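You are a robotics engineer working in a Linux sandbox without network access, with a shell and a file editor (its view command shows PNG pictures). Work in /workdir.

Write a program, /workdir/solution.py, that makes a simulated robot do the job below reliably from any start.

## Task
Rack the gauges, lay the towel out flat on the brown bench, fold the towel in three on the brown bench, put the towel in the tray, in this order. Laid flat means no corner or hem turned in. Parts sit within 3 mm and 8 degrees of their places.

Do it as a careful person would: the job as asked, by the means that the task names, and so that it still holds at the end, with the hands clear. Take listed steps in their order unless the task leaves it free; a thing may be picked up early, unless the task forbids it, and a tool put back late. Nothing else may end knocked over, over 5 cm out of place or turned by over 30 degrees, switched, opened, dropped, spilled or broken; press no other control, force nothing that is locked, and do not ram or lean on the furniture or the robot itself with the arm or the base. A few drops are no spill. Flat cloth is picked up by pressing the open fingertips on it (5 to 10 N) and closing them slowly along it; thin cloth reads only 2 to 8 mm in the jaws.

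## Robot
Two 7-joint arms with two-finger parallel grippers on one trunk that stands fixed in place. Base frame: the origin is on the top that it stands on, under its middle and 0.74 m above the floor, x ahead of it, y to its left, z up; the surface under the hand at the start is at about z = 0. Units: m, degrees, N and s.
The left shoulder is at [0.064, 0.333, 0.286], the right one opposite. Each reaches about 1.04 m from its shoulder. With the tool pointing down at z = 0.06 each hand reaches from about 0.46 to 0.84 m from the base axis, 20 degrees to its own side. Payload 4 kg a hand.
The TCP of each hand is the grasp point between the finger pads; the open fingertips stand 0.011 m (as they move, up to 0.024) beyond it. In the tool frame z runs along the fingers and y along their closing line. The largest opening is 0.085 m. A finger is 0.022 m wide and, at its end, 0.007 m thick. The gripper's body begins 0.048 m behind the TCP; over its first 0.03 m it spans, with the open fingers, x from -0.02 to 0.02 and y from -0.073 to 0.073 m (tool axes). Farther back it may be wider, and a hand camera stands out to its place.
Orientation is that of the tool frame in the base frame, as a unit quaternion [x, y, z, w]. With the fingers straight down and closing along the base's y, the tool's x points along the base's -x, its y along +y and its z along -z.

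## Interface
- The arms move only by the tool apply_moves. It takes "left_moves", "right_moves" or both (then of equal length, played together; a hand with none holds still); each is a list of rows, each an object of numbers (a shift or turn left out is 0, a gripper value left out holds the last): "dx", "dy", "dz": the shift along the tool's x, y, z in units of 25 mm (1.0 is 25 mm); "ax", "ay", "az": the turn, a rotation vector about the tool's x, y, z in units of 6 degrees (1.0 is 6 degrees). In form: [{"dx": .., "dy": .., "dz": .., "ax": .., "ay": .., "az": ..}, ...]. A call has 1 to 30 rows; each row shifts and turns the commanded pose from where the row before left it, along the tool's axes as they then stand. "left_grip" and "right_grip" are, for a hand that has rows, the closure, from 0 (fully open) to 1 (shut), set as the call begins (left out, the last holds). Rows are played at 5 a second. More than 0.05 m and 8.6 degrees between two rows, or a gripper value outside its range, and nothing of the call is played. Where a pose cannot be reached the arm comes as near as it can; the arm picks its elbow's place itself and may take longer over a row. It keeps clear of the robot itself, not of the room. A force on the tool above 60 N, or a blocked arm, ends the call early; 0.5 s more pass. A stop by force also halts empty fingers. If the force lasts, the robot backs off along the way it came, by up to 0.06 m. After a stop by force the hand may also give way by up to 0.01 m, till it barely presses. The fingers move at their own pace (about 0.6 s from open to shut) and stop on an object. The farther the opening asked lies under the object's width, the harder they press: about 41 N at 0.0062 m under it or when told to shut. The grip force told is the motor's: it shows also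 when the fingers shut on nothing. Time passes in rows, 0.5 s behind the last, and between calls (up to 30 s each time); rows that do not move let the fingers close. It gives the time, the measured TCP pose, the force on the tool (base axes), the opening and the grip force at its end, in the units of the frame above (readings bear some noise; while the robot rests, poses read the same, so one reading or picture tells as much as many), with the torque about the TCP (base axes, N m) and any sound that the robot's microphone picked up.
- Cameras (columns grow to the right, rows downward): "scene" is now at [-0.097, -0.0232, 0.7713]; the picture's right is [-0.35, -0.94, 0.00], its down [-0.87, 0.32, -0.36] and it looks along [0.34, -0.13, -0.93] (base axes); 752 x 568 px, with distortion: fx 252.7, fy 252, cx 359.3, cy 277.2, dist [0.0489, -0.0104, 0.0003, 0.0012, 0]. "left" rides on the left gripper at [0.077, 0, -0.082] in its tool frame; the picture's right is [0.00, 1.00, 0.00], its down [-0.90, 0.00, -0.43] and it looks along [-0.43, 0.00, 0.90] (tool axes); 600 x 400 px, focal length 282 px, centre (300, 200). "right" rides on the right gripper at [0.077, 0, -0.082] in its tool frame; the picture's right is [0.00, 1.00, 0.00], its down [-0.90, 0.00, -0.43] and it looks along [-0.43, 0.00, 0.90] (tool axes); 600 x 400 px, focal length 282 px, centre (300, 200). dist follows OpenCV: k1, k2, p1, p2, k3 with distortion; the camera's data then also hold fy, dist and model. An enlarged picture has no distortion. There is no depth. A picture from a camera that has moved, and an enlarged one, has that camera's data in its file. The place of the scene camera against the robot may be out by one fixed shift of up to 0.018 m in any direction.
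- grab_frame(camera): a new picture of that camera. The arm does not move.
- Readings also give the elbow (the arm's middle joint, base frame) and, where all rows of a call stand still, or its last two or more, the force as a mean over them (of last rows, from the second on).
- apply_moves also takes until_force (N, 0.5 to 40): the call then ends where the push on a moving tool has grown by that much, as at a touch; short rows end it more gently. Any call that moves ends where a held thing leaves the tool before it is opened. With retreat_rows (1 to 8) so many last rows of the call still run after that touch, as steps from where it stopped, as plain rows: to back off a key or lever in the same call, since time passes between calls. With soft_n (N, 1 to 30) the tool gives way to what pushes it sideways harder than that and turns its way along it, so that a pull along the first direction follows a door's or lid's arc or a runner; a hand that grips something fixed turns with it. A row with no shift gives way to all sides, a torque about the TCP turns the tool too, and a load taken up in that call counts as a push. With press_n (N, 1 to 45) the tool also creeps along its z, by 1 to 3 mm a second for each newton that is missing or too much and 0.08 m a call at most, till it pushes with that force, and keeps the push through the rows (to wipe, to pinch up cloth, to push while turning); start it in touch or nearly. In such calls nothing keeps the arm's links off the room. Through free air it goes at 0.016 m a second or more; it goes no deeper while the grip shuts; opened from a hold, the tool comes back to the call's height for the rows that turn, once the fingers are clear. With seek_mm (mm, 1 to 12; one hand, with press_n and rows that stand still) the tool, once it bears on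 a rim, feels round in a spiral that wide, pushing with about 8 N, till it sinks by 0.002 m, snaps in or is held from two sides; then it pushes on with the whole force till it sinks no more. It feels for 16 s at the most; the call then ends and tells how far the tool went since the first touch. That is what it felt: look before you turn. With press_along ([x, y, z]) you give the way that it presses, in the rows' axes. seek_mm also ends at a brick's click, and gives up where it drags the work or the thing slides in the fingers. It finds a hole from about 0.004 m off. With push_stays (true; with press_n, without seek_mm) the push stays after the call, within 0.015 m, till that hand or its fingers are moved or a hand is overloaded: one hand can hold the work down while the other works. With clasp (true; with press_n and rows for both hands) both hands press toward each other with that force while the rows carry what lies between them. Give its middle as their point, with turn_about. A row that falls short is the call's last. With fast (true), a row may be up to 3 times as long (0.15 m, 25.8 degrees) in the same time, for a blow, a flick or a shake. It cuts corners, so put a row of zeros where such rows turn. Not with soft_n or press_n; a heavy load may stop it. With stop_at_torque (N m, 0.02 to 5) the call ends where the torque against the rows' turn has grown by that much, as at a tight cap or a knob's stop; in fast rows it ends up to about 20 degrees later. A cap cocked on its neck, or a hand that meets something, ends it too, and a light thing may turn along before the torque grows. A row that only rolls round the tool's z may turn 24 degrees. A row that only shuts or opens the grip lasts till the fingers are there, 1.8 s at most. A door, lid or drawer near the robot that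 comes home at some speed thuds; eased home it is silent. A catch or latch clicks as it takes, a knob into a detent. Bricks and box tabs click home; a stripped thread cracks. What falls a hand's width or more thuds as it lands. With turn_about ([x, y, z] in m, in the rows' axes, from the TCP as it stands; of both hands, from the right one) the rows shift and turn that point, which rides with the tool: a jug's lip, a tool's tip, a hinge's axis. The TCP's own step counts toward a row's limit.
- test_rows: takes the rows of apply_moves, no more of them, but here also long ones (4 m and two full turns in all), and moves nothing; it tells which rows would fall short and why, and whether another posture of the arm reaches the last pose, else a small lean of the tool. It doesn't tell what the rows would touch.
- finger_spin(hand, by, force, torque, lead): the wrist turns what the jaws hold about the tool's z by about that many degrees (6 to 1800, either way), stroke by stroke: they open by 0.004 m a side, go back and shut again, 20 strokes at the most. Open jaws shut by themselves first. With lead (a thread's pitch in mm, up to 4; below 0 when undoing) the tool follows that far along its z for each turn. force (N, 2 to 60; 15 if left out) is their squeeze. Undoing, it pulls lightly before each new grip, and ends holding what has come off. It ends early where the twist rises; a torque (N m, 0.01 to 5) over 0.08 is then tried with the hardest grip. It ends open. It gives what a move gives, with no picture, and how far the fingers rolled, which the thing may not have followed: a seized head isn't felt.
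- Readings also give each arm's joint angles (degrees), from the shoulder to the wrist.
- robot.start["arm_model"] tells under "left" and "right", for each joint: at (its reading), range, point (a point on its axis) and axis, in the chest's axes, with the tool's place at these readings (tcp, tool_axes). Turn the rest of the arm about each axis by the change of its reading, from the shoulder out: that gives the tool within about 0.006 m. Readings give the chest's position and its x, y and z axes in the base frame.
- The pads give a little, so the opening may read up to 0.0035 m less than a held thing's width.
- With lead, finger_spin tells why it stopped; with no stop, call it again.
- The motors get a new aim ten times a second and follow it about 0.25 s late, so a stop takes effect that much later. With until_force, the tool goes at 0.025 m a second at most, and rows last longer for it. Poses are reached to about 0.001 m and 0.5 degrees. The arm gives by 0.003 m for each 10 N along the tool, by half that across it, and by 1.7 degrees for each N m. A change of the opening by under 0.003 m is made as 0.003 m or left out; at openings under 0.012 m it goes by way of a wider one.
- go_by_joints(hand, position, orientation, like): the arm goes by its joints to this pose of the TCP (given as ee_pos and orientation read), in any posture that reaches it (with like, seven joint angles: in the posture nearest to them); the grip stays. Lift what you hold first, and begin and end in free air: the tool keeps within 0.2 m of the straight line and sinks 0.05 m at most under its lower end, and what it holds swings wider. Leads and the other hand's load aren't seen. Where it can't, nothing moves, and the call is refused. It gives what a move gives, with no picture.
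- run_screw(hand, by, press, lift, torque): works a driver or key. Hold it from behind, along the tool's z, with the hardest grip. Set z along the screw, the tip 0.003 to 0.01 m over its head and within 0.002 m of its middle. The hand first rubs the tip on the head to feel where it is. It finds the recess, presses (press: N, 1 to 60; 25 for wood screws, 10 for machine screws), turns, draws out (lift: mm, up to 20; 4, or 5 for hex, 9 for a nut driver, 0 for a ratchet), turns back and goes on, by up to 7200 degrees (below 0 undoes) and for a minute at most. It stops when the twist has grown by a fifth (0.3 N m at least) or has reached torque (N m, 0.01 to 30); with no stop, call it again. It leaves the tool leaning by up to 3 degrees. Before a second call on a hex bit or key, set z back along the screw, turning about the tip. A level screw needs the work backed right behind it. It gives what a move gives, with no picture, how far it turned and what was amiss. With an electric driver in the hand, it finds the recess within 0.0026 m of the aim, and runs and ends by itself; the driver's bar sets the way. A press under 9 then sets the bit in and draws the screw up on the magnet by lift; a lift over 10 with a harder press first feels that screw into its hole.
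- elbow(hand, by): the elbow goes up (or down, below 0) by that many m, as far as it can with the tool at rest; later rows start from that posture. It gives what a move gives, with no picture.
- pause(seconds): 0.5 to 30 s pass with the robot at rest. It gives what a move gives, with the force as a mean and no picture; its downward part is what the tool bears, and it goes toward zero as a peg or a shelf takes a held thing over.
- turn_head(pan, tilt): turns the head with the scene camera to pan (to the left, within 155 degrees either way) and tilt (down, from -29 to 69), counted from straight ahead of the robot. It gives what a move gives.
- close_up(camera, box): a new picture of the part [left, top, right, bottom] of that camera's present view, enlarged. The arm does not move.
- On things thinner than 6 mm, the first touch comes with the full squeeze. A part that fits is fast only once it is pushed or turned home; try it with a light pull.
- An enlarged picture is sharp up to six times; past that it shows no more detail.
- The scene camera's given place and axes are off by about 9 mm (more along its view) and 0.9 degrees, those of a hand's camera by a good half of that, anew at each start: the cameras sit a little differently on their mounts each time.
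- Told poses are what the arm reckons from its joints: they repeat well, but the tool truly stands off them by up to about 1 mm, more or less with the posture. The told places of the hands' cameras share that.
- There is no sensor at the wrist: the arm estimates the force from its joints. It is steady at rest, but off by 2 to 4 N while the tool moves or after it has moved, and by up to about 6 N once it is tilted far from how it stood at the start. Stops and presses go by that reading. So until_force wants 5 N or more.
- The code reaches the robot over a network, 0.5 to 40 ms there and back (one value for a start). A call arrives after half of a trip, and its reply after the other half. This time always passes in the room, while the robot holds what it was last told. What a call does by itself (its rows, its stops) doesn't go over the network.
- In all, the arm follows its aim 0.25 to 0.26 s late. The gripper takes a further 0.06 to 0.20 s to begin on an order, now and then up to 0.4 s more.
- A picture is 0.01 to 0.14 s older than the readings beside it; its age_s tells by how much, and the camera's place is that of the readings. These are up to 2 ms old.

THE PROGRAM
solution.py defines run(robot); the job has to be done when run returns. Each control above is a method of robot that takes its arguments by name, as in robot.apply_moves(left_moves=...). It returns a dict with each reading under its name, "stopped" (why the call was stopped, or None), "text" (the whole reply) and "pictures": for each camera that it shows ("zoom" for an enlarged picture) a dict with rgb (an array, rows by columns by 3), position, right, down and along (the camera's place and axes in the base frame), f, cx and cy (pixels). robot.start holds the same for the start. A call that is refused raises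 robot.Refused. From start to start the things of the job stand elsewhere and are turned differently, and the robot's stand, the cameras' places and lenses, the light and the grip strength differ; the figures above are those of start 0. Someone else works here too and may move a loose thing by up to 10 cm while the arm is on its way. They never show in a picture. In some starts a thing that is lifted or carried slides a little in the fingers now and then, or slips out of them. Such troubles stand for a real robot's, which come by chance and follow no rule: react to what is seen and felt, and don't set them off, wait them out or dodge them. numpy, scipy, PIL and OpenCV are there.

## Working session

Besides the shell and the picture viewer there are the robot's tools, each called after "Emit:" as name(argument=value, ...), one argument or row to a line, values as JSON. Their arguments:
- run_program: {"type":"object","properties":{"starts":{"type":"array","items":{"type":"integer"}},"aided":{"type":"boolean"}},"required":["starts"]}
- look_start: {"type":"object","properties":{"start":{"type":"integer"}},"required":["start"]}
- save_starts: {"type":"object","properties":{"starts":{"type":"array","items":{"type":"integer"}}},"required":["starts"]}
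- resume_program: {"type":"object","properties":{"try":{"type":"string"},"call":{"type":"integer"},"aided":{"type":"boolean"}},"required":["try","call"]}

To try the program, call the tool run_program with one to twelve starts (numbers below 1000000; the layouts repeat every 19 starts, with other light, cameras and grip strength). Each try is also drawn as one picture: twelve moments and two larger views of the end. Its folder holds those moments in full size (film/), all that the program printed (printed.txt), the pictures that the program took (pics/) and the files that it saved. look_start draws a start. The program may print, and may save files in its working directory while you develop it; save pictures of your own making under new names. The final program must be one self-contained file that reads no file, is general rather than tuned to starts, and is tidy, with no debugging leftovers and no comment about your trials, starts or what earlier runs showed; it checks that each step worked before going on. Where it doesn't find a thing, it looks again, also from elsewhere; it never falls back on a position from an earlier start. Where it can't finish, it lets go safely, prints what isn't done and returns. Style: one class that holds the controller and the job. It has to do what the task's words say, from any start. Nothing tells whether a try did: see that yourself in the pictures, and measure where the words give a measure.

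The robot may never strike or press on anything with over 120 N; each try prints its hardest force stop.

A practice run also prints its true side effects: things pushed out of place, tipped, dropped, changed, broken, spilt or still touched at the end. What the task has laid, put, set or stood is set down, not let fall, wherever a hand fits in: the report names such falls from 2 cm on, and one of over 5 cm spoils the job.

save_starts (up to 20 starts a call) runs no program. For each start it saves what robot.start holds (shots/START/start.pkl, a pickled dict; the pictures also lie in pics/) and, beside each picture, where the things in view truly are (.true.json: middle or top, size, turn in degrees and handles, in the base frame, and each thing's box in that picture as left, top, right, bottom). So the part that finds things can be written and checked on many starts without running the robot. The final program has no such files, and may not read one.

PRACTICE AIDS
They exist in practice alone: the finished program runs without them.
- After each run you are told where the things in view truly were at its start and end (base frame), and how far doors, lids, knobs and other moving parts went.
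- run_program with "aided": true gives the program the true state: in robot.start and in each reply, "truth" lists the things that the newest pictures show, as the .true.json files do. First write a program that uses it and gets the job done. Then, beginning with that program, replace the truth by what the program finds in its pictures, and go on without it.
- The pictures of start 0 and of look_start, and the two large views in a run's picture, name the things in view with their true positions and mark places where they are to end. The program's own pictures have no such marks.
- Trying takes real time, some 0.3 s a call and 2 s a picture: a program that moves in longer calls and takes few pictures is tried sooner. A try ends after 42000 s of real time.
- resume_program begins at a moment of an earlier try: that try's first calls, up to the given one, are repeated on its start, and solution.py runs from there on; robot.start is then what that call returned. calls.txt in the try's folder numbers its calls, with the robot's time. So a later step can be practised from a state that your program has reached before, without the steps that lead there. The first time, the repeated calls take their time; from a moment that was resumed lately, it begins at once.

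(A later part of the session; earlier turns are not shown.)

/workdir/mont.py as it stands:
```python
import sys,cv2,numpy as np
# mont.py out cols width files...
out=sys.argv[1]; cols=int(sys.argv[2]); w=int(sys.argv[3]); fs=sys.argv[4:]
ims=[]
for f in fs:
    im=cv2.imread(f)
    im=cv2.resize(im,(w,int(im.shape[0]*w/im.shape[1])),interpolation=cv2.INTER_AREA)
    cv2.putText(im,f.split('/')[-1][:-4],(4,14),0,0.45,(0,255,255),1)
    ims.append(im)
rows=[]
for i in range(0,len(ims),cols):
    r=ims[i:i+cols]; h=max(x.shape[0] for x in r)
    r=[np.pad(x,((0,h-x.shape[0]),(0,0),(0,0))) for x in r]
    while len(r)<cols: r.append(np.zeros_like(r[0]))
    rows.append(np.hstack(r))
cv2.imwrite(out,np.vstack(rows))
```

View /workdir/v/a.png

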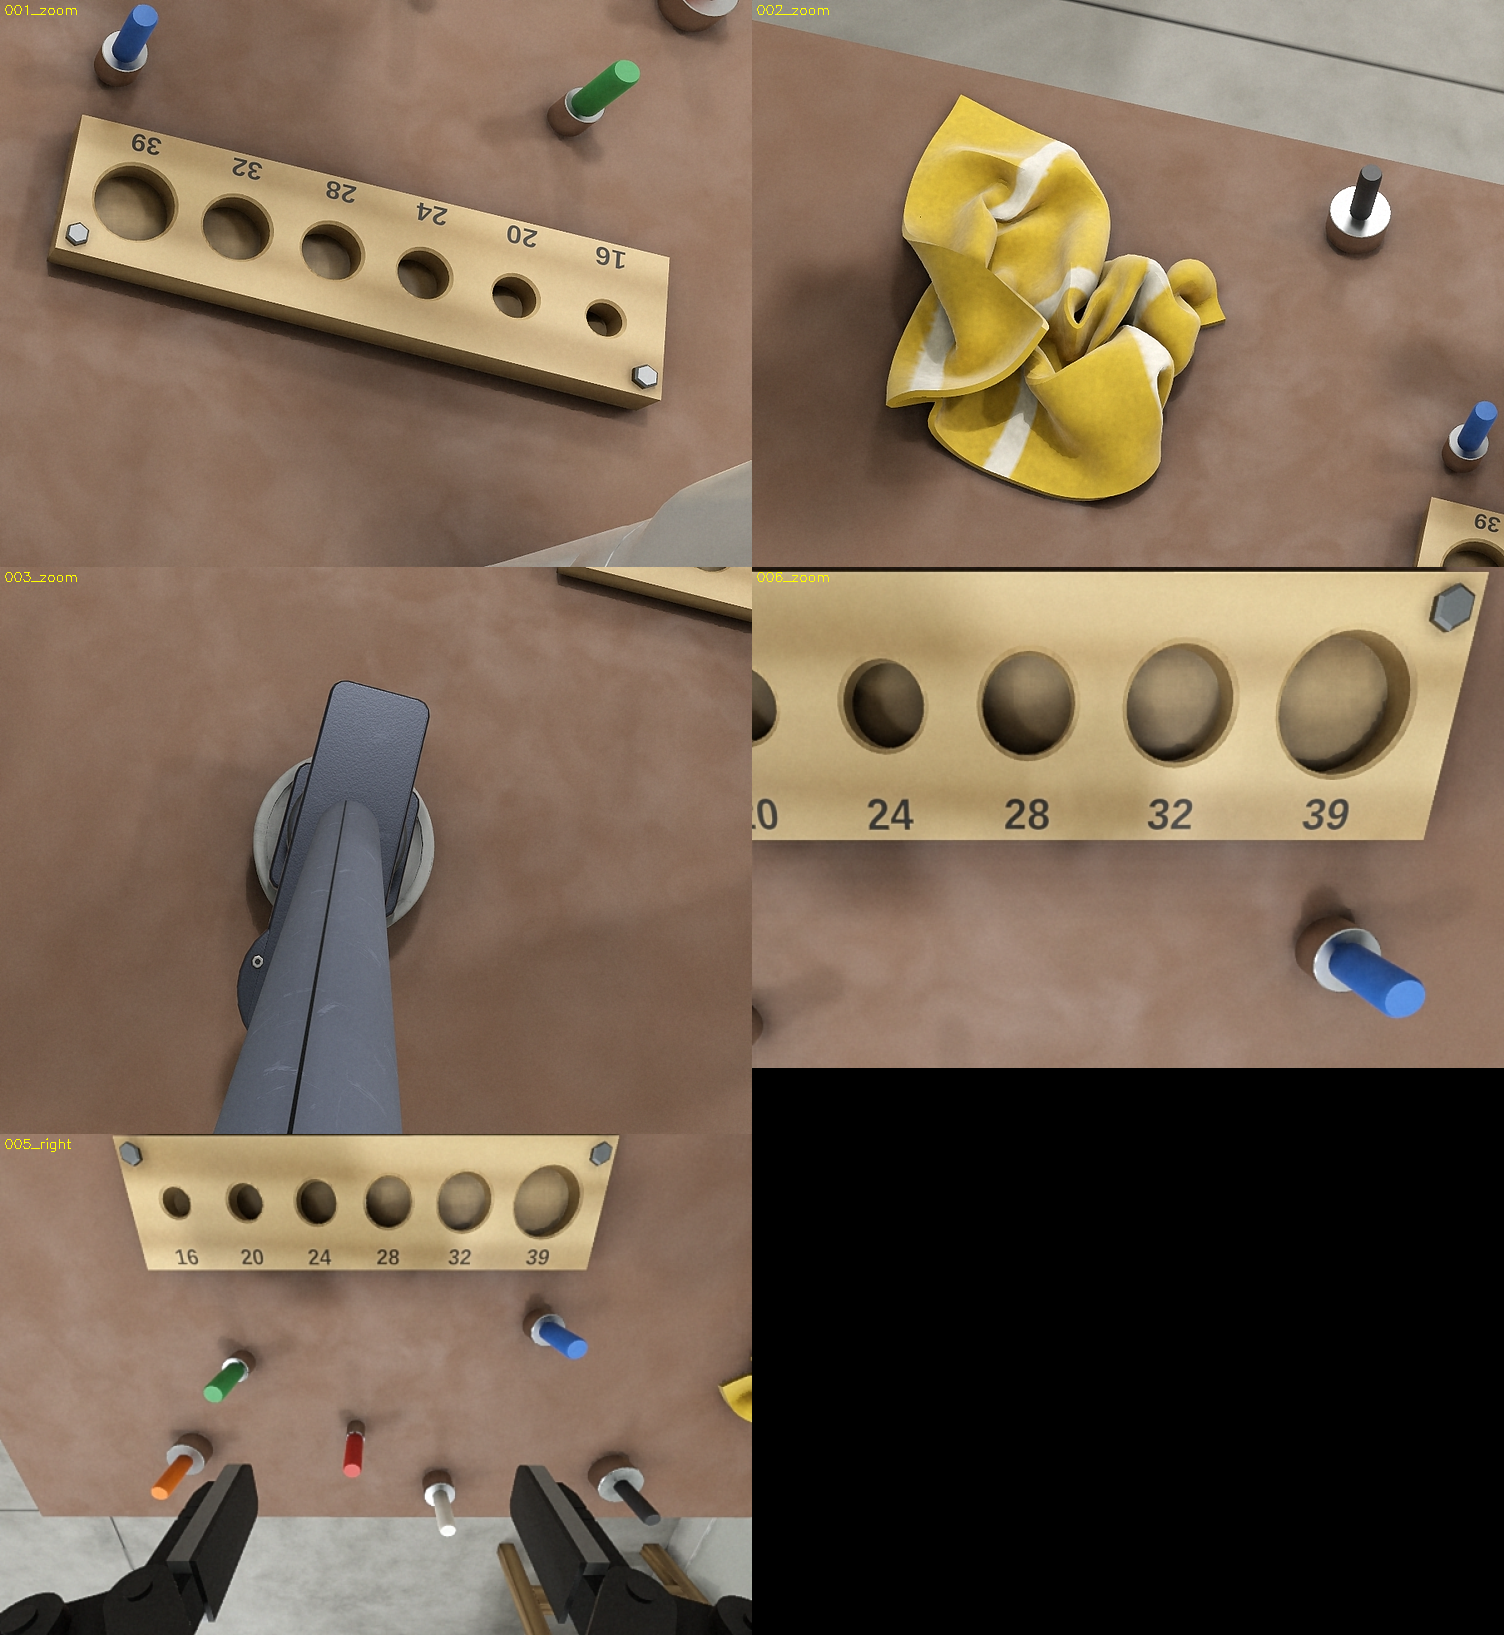

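View /workdir/runs/002_start1/film.png

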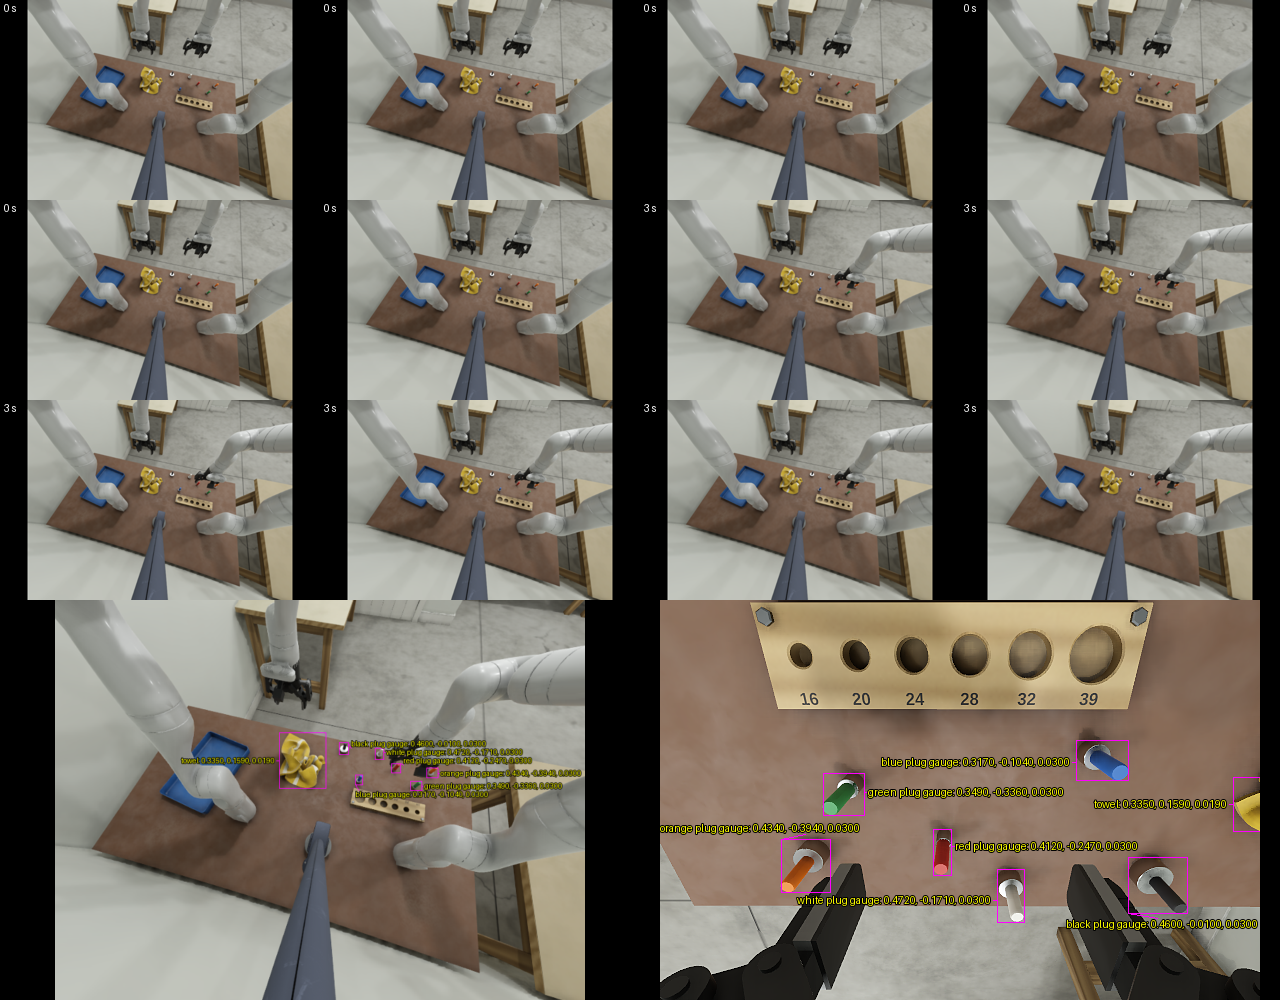

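```bash
cd /workdir; cat > lib.py <<'EOF'
import time, numpy as np, cv2
from scipy.spatial.transform import Rotation as Rot
H=('left','right')
def down(yaw=0., pitch=0.):
    """tool down; yaw about base z (0: camera toward -x); pitch>0: fingers point toward heading"""
    R0=np.diag([-1.,1,-1])
    return Rot.from_euler('z',yaw,degrees=True).as_matrix()@Rot.from_euler('y',-pitch,degrees=True).as_matrix()@R0
class Bot:
    def __init__(s,robot):
        s.robot=robot; s.r=dict(robot.start); s.n=0
        if 'left_ee_pos' not in s.r: s.call('pause',seconds=0.5)
    def call(s,name,**k):
        t=time.time()
        r=getattr(s.robot,name)(**k); s.r.update(r); s.n+=1; s.dt=time.time()-t
        return r
    def pos(s,h): return np.array(s.r[h+'_ee_pos'])
    def rot(s,h): return Rot.from_quat(s.r[h+'_orientation']).as_matrix()
    def rows(s,h,path):
        p,R=s.pos(h),s.rot(h); out=[]
        for q,Q in path:
            d=R.T@(q-p)/0.025; a=Rot.from_matrix(R.T@Q).as_rotvec(degrees=True)/6
            out.append(dict(zip(('dx','dy','dz','ax','ay','az'),map(float,np.r_[d,a])))); p,R=q,Q
        return out
    def line(s,p,R,q,Q,n):
        rv=Rot.from_matrix(R.T@Q).as_rotvec()
        return [(p+(q-p)*t,R@Rot.from_rotvec(rv*t).as_matrix()) for t in np.arange(1,n+1)/n]
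    def move(s,step=0.04,grip={},**k):
        tg={h:k.pop(h) for h in H if h in k}
        n=1
        for h in tg:
            q,Q=tg[h]; q=s.pos(h) if q is None else np.array(q,float); Q=s.rot(h) if Q is None else Q; tg[h]=(q,Q)
            n=max(n,int(np.ceil(np.linalg.norm(q-s.pos(h))/step)),int(np.ceil(np.degrees(Rot.from_matrix(s.rot(h).T@Q).magnitude())/8)))
        paths={h:s.line(s.pos(h),s.rot(h),*tg[h],n) for h in tg}
        return s.play(paths,grip,**k)
    def play(s,paths,grip={},**k):
        rows={h:s.rows(h,paths[h]) for h in paths}
        n=len(next(iter(rows.values())))
        for i in range(0,n,30):
            a={h+'_moves':rows[h][i:i+30] for h in rows}
            a.update({h+'_grip':g for h,g in grip.items()})
            r=s.call('apply_moves',**a,**k)
            if r['stopped']: print('STOP',r['stopped']); break
        for h in paths:
            e=np.linalg.norm(s.pos(h)-paths[h][-1][0])
            if e>0.004 and not k: print('SHORT',h,e,s.pos(h),[l for l in r['text'].split('\n') if 'short' in l])
        return r
    def grip(s,h,w,n=1,**k):
        return s.call('apply_moves',**{h+'_moves':[{}]*n,h+'_grip':float(np.clip(1-w/0.085,0,1))},**k)
    def st(s,h,tag=''):
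        print(tag,'#%d t=%.1f dt=%.1f'%(s.n,s.r['time_s'],s.dt),h,s.r[h+'_ee_pos'],'F',s.r[h+'_contact_force'],'w',s.r[h+'_width'],s.r[h+'_grasp_force'],s.r['stopped'] or '')
    def thing(s,name):
        for t in s.r.get('truth') or []:
            if t['name']==name: return t
    def tw(s,tag=''):
        t=s.thing('towel')
        print(tag,'towel',t and (t['own_corners'],t['lies_open'],t['top_z']))
        return t
    def frame(s,cam):
        p=s.call('grab_frame',camera=cam)['pictures'][cam]; return p
    def zoom(s,cam,box):
        return s.call('close_up',camera=cam,box=[int(v) for v in box])['pictures']['zoom']
def project(c,P):
    P=np.atleast_2d(P)-c['position']
    X=np.stack([P@c['right'],P@c['down'],P@c['along']],1)
    K=np.array([[c['f'],0,c['cx']],[0,c.get('fy',c['f']),c['cy']],[0,0,1]])
    return cv2.projectPoints(X,np.zeros(3),np.zeros(3),K,np.array(c.get('dist',np.zeros(5)),float))[0][:,0]
def box_at(c,P,r):
    u=project(c,P)[0]; h,w=c['rgb'].shape[:2]
    return [max(0,u[0]-r),max(0,u[1]-r*h/w),min(w,u[0]+r),min(h,u[1]+r*h/w)]
EOF
cat > solution.py <<'EOF'
import sys,os
print(os.getcwd(), os.listdir('.'), os.path.exists('/workdir/lib.py'))
sys.path.insert(0,'/workdir')
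from lib import *
def run(robot):
    b=Bot(robot)
    t=b.tw()
    c=np.array(t['own_corners'][3]); m=np.array(t['centre'])
    d=(m-c)[:2]; d/=np.linalg.norm(d)
    g=c[:2]+d*0.03
    yaw=np.degrees(np.arctan2(d[1],d[0]))-90
    yaw=(yaw+90)%180-90
    print(g,yaw)
    b.move(left=([*g,0.06],down(yaw)),right=([0.42,0.02,0.16],down(90,45)),grip={'left':0.4})
    b.st('left'); b.st('right')
    cam=b.frame('right')
    b.move(left=([*g,0.0],down(yaw)),step=0.005,until_force=5); b.st('left','touch')
    b.zoom('right',box_at(cam,[*g,0.02],100))
    try:
        r=b.call('apply_moves',left_moves=[{'grip':0.45}],press_n=7); print(r['text'])
    except robot.Refused as e: print('refused',e)
    for w in (0.04,0.03,0.02,0.01,0):
        b.grip('left',w,2,press_n=7); b.st('left','close'); b.tw()
        if w in(0.03,0): b.zoom('right',box_at(cam,[*g,0.02],100))
    b.move(left=([*g,0.08],None),step=0.02); b.st('left'); b.tw()
    b.zoom('right',box_at(cam,[*g,0.06],100))
    b.frame('left')
    b.move(left=([0.38,0.22,0.40],None),right=([0.42,-0.2,0.3],down(90,60))); b.st('left'); b.tw()
    b.move(left=([0.38,0.22,0.62],down(yaw,45))); b.st('left'); b.tw()
    b.call('pause',seconds=2); b.st('left')
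    b.frame('right'); b.frame('scene'); b.tw()
EOF
```

```text
(no output)
```

Emit:
run_program(
  starts=[1],
  aided=true,
)

```text
start 1: the program ran to its end; ended at 21 s after 20 calls; force stops 0; side effects: wiping towel is still touched; picture: runs/003_start1/film.png
truly, at the start (base frame, m): red plug gauge middle [0.412, -0.247, 0.03], turned -120.0 degrees; green plug gauge middle [0.349, -0.336, 0.03], turned 67.0 degrees; blue plug gauge middle [0.317, -0.104, 0.03], turned -162.0 degrees; white plug gauge middle [0.472, -0.171, 0.03], turned -97.0 degrees; orange plug gauge middle [0.434, -0.394, 0.03], turned -122.0 degrees; black plug gauge middle [0.46, -0.01, 0.03], turned -155.0 degrees; towel middle [0.335, 0.159, 0.019], its own corners [[0.37, 0.056, 0.003], [0.289, 0.147, 0.003], [0.303, 0.153, 0.061], [0.491, 0.269, 0.005]], 33% lying open; brown bench top [0.145, 0.13, 0.0], turned 90.0 degrees
truly, at the end (base frame, m): red plug gauge middle [0.412, -0.247, 0.03], turned -120.0 degrees; green plug gauge middle [0.349, -0.336, 0.03], turned 67.0 degrees; blue plug gauge middle [0.317, -0.104, 0.03], turned -162.0 degrees; white plug gauge middle [0.472, -0.171, 0.03], turned -97.0 degrees; orange plug gauge middle [0.434, -0.394, 0.03], turned -122.0 degrees; black plug gauge middle [0.46, -0.01, 0.03], turned -155.0 degrees; towel middle [0.398, 0.193, 0.384], its own corners [[0.455, 0.142, 0.246], [0.406, 0.198, 0.143], [0.339, 0.202, 0.372], [0.401, 0.204, 0.596]], 11% lying open; brown bench top [0.145, 0.13, 0.0], turned 90.0 degrees
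 0.2509, 0.0245] F [-0.3, 0.7, 3.8] w 0.0514 0.1 stopped in row 10 (left hand): the force on the tool changed by as much as was asked; the commanded pose now lies on the row's line, as far along as the tool got
refused a row must be an object with the names that the interface gives
close #5 t=7.5 dt=9.1 left [0.4666, 0.2512, 0.0256] F [-2.0, -1.1, 8.1] w 0.0395 1.6 
 towel ([[0.37, 0.056, 0.003], [0.289, 0.147, 0.003], [0.303, 0.155, 0.061], [0.488, 0.265, 0.001]], 0.33, 0.061)
close #6 t=8.9 dt=10.3 left [0.4668, 0.2512, 0.0266] F [-2.0, -1.1, 7.1] w 0.0304 1.0 
 towel ([[0.37, 0.056, 0.003], [0.289, 0.147, 0.003], [0.302, 0.157, 0.06], [0.484, 0.262, 0.001]], 0.33, 0.06)
close #8 t=10.2 dt=10.8 left [0.4668, 0.2512, 0.0273] F [-2.1, -1.3, 7.6] w 0.0178 1.3 
 towel ([[0.37, 0.056, 0.003], [0.289, 0.147, 0.003], [0.291, 0.162, 0.047], [0.479, 0.259, 0.001]], 0.34, 0.058)
close #9 t=11.3 dt=14.5 left [0.4669, 0.2513, 0.0273] F [-2.2, -0.9, 7.6] w 0.0091 2.5 
 towel ([[0.37, 0.056, 0.003], [0.289, 0.147, 0.003], [0.292, 0.163, 0.047], [0.475, 0.256, 0.001]], 0.34, 0.058)
close #10 t=12.7 dt=17.2 left [0.467, 0.2515, 0.0272] F [-2.4, -0.6, 7.3] w 0.0053 20.1 
 towel ([[0.37, 0.056, 0.003], [0.289, 0.147, 0.003], [0.294, 0.163, 0.047], [0.473, 0.255, 0.001]], 0.33, 0.058)
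 #12 t=13.8 dt=16.2 left [0.4657, 0.252, 0.0783] F [-1.9, -0.7, -1.5] w 0.0053 19.5 
 towel ([[0.37, 0.056, 0.003], [0.289, 0.147, 0.003], [0.24, 0.262, 0.017], [0.472, 0.255, 0.044]], 0.35, 0.07)
SHORT left 0.2602655566916222 [0.4474 0.2444 0.1498] ['right hand out of reach, approached as far as the arm can: row 2 (row 2: joint 7 at its end (1 is at the shoulder); short by 0.027 m and 2.0 degrees)']
SHORT right 0.2298957154885667 [ 0.4192 -0.0068  0.1754] ['right hand out of reach, approached as far as the arm can: row 2 (row 2: joint 7 at its end (1 is at the shoulder); short by 0.027 m and 2.0 degrees)']
 #15 t=15.3 dt=22.0 left [0.4474, 0.2444, 0.1498] F [0.0, -1.6, 0.3] w 0.0053 19.6 
 towel ([[0.37, 0.056, 0.003], [0.295, 0.149, 0.003], [0.255, 0.285, 0.005], [0.453, 0.247, 0.115]], 0.33, 0.141)
 #16 t=18.3 dt=36.5 left [0.3797, 0.219, 0.6198] F [-1.9, 0.0, -1.4] w 0.0053 19.4 
 towel ([[0.462, 0.145, 0.248], [0.388, 0.214, 0.145], [0.338, 0.202, 0.373], [0.401, 0.204, 0.597]], 0.11, 0.628)
 #17 t=20.9 dt=25.4 left [0.3801, 0.2193, 0.6191] F [-2.0, 0.2, -0.5] w 0.0053 19.5 
 towel ([[0.456, 0.142, 0.247], [0.408, 0.199, 0.143], [0.34, 0.202, 0.372], [0.401, 0.204, 0.596]], 0.11, 0.627)
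```

```bash
cd /workdir; head -5 runs/003_start1/printed.txt | cut -c1-400; python3 mont.py v/a.png 3 500 $(ls runs/003_start1/pics/*.png | grep -v 000_)
```

```text
/workdir/runs/003_start1 ['.link', 'solution.py', 'printed.txt', 'pics'] True
 towel ([[0.37, 0.056, 0.003], [0.289, 0.147, 0.003], [0.303, 0.153, 0.061], [0.491, 0.269, 0.005]], 0.33, 0.061)
[0.46648226 0.25171185] -54.811256867996036
 #1 t=3.6 dt=8.7 left [0.4668, 0.2517, 0.0602] F [-2.4, 0.0, 2.0] w 0.0511 0.0 
 #1 t=3.6 dt=8.7 right [0.4204, 0.0201, 0.1599] F [1.5, -0.9, -0.1] w 0.0851 0.1 
```

View /workdir/v/a.png

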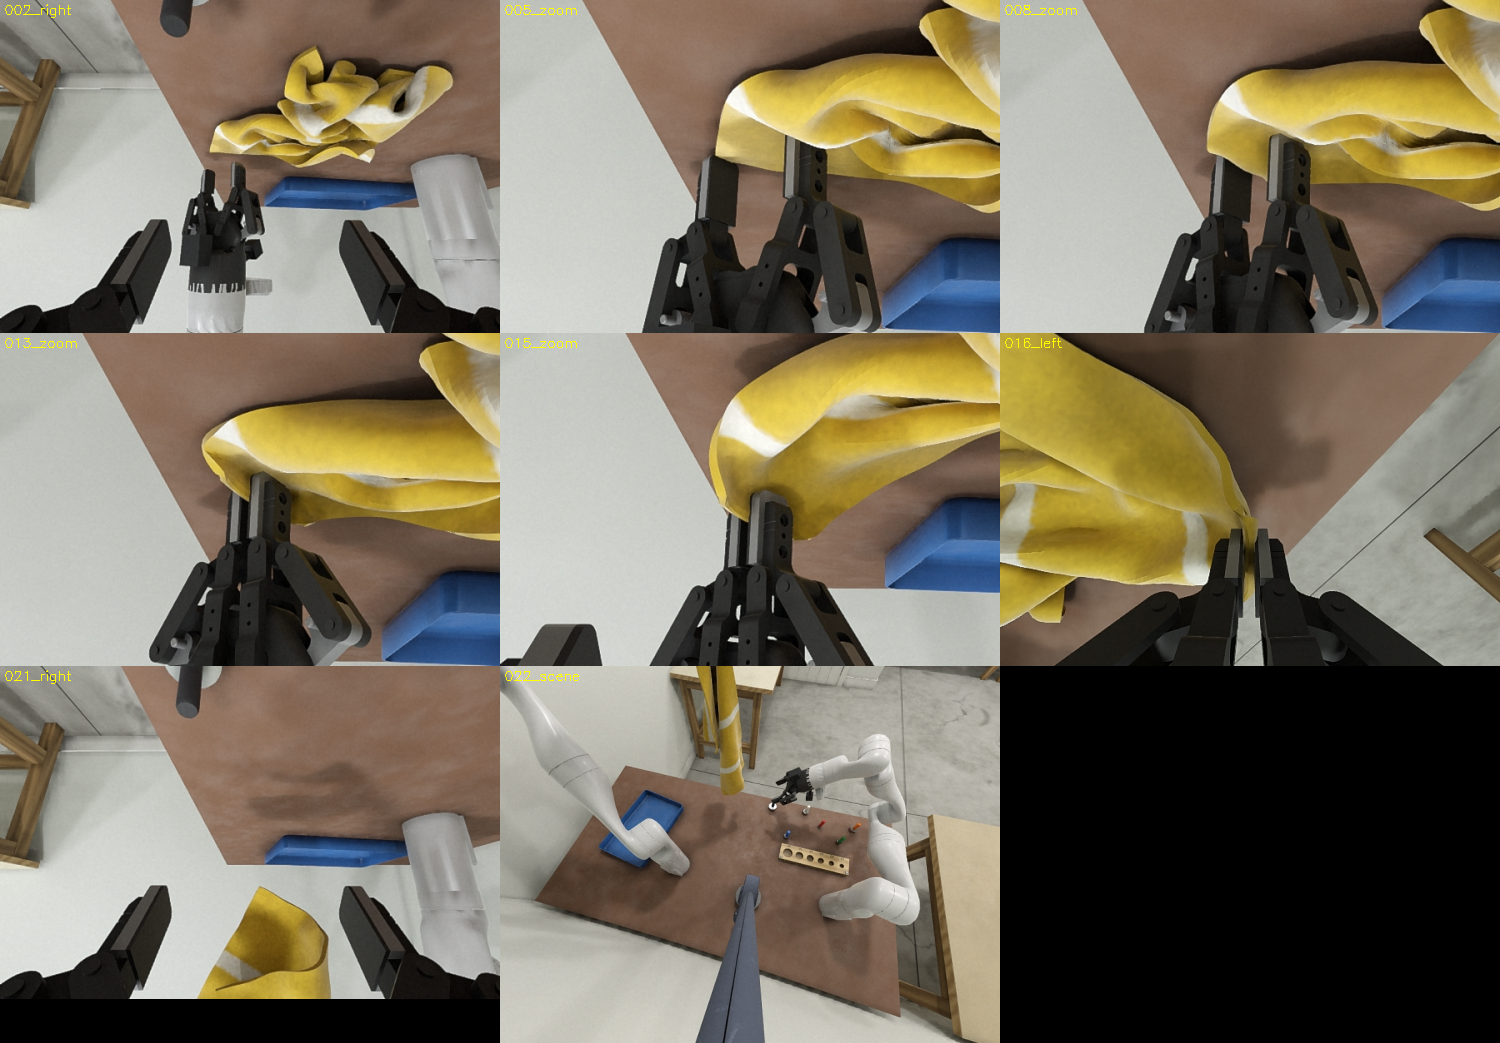

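```bash
cd /workdir; cat >> lib.py <<'EOF'
class Arm:
    def __init__(s,m,chest):
        s.at=np.radians(m['at']); s.lim=np.radians(m['range']); s.pt=np.array(m['point'])+chest; s.ax=np.array(m['axis']); s.ax/=np.linalg.norm(s.ax,axis=1)[:,None]
        s.tcp=np.array(m['tcp'])+chest; s.R=Rot.from_matrix(np.array(m['tool_axes']).T).as_matrix()
        s.K=[np.array([[0,-a[2],a[1]],[a[2],0,-a[0]],[-a[1],a[0],0]]) for a in s.ax]
    def fk(s,q):
        q=np.atleast_2d(q); n=len(q); R=np.tile(np.eye(3),(n,1,1)); t=np.zeros((n,3)); P=[];A=[]
        for j in range(7):
            P.append(R@s.pt[j]+t); A.append(R@s.ax[j])
            d=(q[:,j]-s.at[j])[:,None,None]; E=np.eye(3)+np.sin(d)*s.K[j]+(1-np.cos(d))*(s.K[j]@s.K[j])
            R=R@E; t=P[-1]-R@s.pt[j]
        return R@s.tcp+t,R@s.R,np.stack(P,1),np.stack(A,1)
    def ik(s,p,R,q0,it=40):
        q=np.array(np.atleast_2d(q0),float); W=np.array([1,1,0.02,1,1,1,1])
        for i in range(it):
            x,X,P,A=s.fk(q)
            e=np.c_[p-x,0.3*Rot.from_matrix(R@X.transpose(0,2,1)).as_rotvec()]
            J=np.concatenate([np.cross(A,x[:,None]-P),0.3*A],2).transpose(0,2,1)
            dq=((J*W).transpose(0,2,1)@np.linalg.solve((J*W)@J.transpose(0,2,1)+1e-4*np.eye(6),e[...,None]))[...,0]
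            q+=dq*np.minimum(1,0.4/np.abs(dq).max(1,keepdims=True).clip(1e-9))
        q=(q+np.pi)%(2*np.pi)-np.pi
        return q,np.linalg.norm(e,axis=1)
def arms(robot):
    import pickle
    m=robot.start.get('arm_model') or pickle.load(open('/workdir/shots/0/start.pkl','rb'))['arm_model']
    return {h:Arm(m[h],np.array([0,0,0.2857])) for h in H}
def jump(b,A,h,p,R):
    a=A[h]; w=np.array(p)-R[:,2]*0.31-a.pt[1]
    q,e=a.ik(np.array(p),R,[np.arctan2(w[1],w[0])*a.ax[0][2],0.4,0,1.6,0,1.1,0])
    r=b.call('go_by_joints',hand=h,position=list(map(float,p)),orientation=Rot.from_matrix(R).as_quat().tolist(),like=np.degrees(q[0]).tolist())
    print('jump',h,np.degrees(q[0]).round(),e.round(4),r[h+'_joint angles'],r['time_s'])
EOF
python3 - <<'EOF'
import sys; sys.path.insert(0,'/workdir')
from lib import *
import pickle
class R: start=pickle.load(open('/workdir/shots/1/start.pkl','rb'))
A=arms(R)
for h in H:
    a=A[h]; print(a.ax.round(2))
    x,X,P,Ax=a.fk(np.zeros(7)); print(x.round(4),X.round(2),P.round(4),Ax.round(2))
    for p,Q in (([0.45,0.33*(1 if h=='left' else -1),0.2],down(180)),([0.45,0.,0.2],down(180)),([0.45,0.,0.2],down(180,-60))):
        w=np.array(p)-Q[:,2]*0.31-a.pt[1]
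        q,e=a.ik(np.array(p),Q,[np.arctan2(w[1],w[0])*a.ax[0][2],0.4,0,1.6,0,1.1,0]); print(h,np.degrees(q).round(),e)
EOF
```

```text
[[ 0.    0.   -1.  ]
 [-0.27  0.96  0.  ]
 [ 0.24  0.07  0.97]
 [ 0.43  0.88 -0.17]
 [ 0.81 -0.47 -0.35]
 [ 0.5   0.87  0.  ]
 [ 0.    0.   -1.  ]]
[[0.06   0.3287 1.3304]] [[[-1.  0.  0.]
  [-0. -1.  0.]
  [ 0.  0.  1.]]] [[[0.06   0.33   0.1574]
  [0.06   0.3354 0.2857]
  [0.06   0.3417 0.4961]
  [0.06   0.3354 0.7065]
  [0.06   0.329  0.9149]
  [0.0601 0.3289 1.0209]
  [0.06   0.3287 1.1883]]] [[[ 0.  0. -1.]
  [-0.  1.  0.]
  [ 0. -0.  1.]
  [-0.  1. -0.]
  [ 0. -0.  1.]
  [-0.  1. -0.]
  [ 0.  0.  1.]]]
left [[ -0.  18.   0. 106.  -0.  56.   0.]] [1.51672597e-16]
left [[ 40.  32.   0.  82.  -0.  65. -40.]] [1.72780134e-16]
left [[  71.   32.    2.  124.   95.   54. -152.]] [3.73867602e-16]
[[ 0.    0.    1.  ]
 [-0.18  0.98  0.  ]
 [-0.39 -0.07 -0.92]
 [-0.61  0.77  0.2 ]
 [-0.73 -0.64  0.25]
 [-0.66  0.75  0.  ]
 [ 0.   -0.    1.  ]]
[[ 0.0599 -0.3286  1.3304]] [[[-1.  0. -0.]
  [-0. -1.  0.]
  [-0.  0.  1.]]] [[[ 0.06   -0.33    0.1574]
  [ 0.06   -0.3354  0.2857]
  [ 0.06   -0.3417  0.4961]
  [ 0.0599 -0.3354  0.7065]
  [ 0.06   -0.3289  0.915 ]
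  [ 0.0599 -0.3288  1.0209]
  [ 0.0599 -0.3286  1.1884]]] [[[ 0.  0.  1.]
  [-0.  1.  0.]
  [ 0.  0. -1.]
  [ 0.  1. -0.]
  [ 0. -0. -1.]
  [ 0.  1. -0.]
  [ 0. -0. -1.]]]
right [[ -0.  18.   0. 106.  -0.  56.   0.]] [3.69133102e-16]
right [[ 40.  32.   0.  82.  -0.  65. -40.]] [4.37590563e-16]
right [[  71.   32.    2.  124.   95.   54. -152.]] [3.36471272e-16]
```

```bash
cd /workdir; cat > solution.py <<'EOF'
import sys,os
sys.path.insert(0,'/workdir')
from lib import *
def run(robot):
    T0=time.time(); print('wall',time.ctime())
    b=Bot(robot); A=arms(robot)
    t=b.tw()
    c=np.array(t['own_corners'][3]); m=np.array(t['centre'])
    d=(m-c)[:2]; d/=np.linalg.norm(d)
    g=c[:2]+d*0.025
    yaw=np.degrees(np.arctan2(d[1],d[0]))-90
    yaw=(yaw-90)%180+90
    print(g,yaw)
    jump(b,A,'left',[0.45,0.33,0.3],down(180))
    jump(b,A,'right',[0.45,-0.2,0.35],down(270,-60))
    cam=b.frame('scene'); b.zoom('scene',box_at(cam,m,62))
    b.move(left=([*g,0.035],down(yaw)),grip={'left':0.4})
    b.st('left')
    b.move(left=([*g,0.0],down(yaw)),step=0.005,until_force=5); b.st('left','touch')
    b.grip('left',0,4,press_n=7); b.st('left','close'); b.tw()
    b.move(left=([0.36,0.2,0.60],down(180)),step=0.045); b.st('left'); b.tw()
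    b.call('turn_head',pan=25,tilt=45)
    cam=b.frame('scene'); b.zoom('scene',box_at(cam,[0.36,0.2,0.36],180));b.frame('right'); b.tw()
    b.call('turn_head',pan=15,tilt=68)
    b.move(left=([0.36,0.02,0.5],None)); b.st('left'); b.tw()
    b.move(left=([0.40,0.44,0.06],None),step=0.03); b.st('left'); b.tw()
    b.zoom('scene',box_at(b.frame('scene'),[0.37,0.2,0],100))
    print('wall',time.ctime(),time.time()-T0)
EOF
```

```text
(no output)
```

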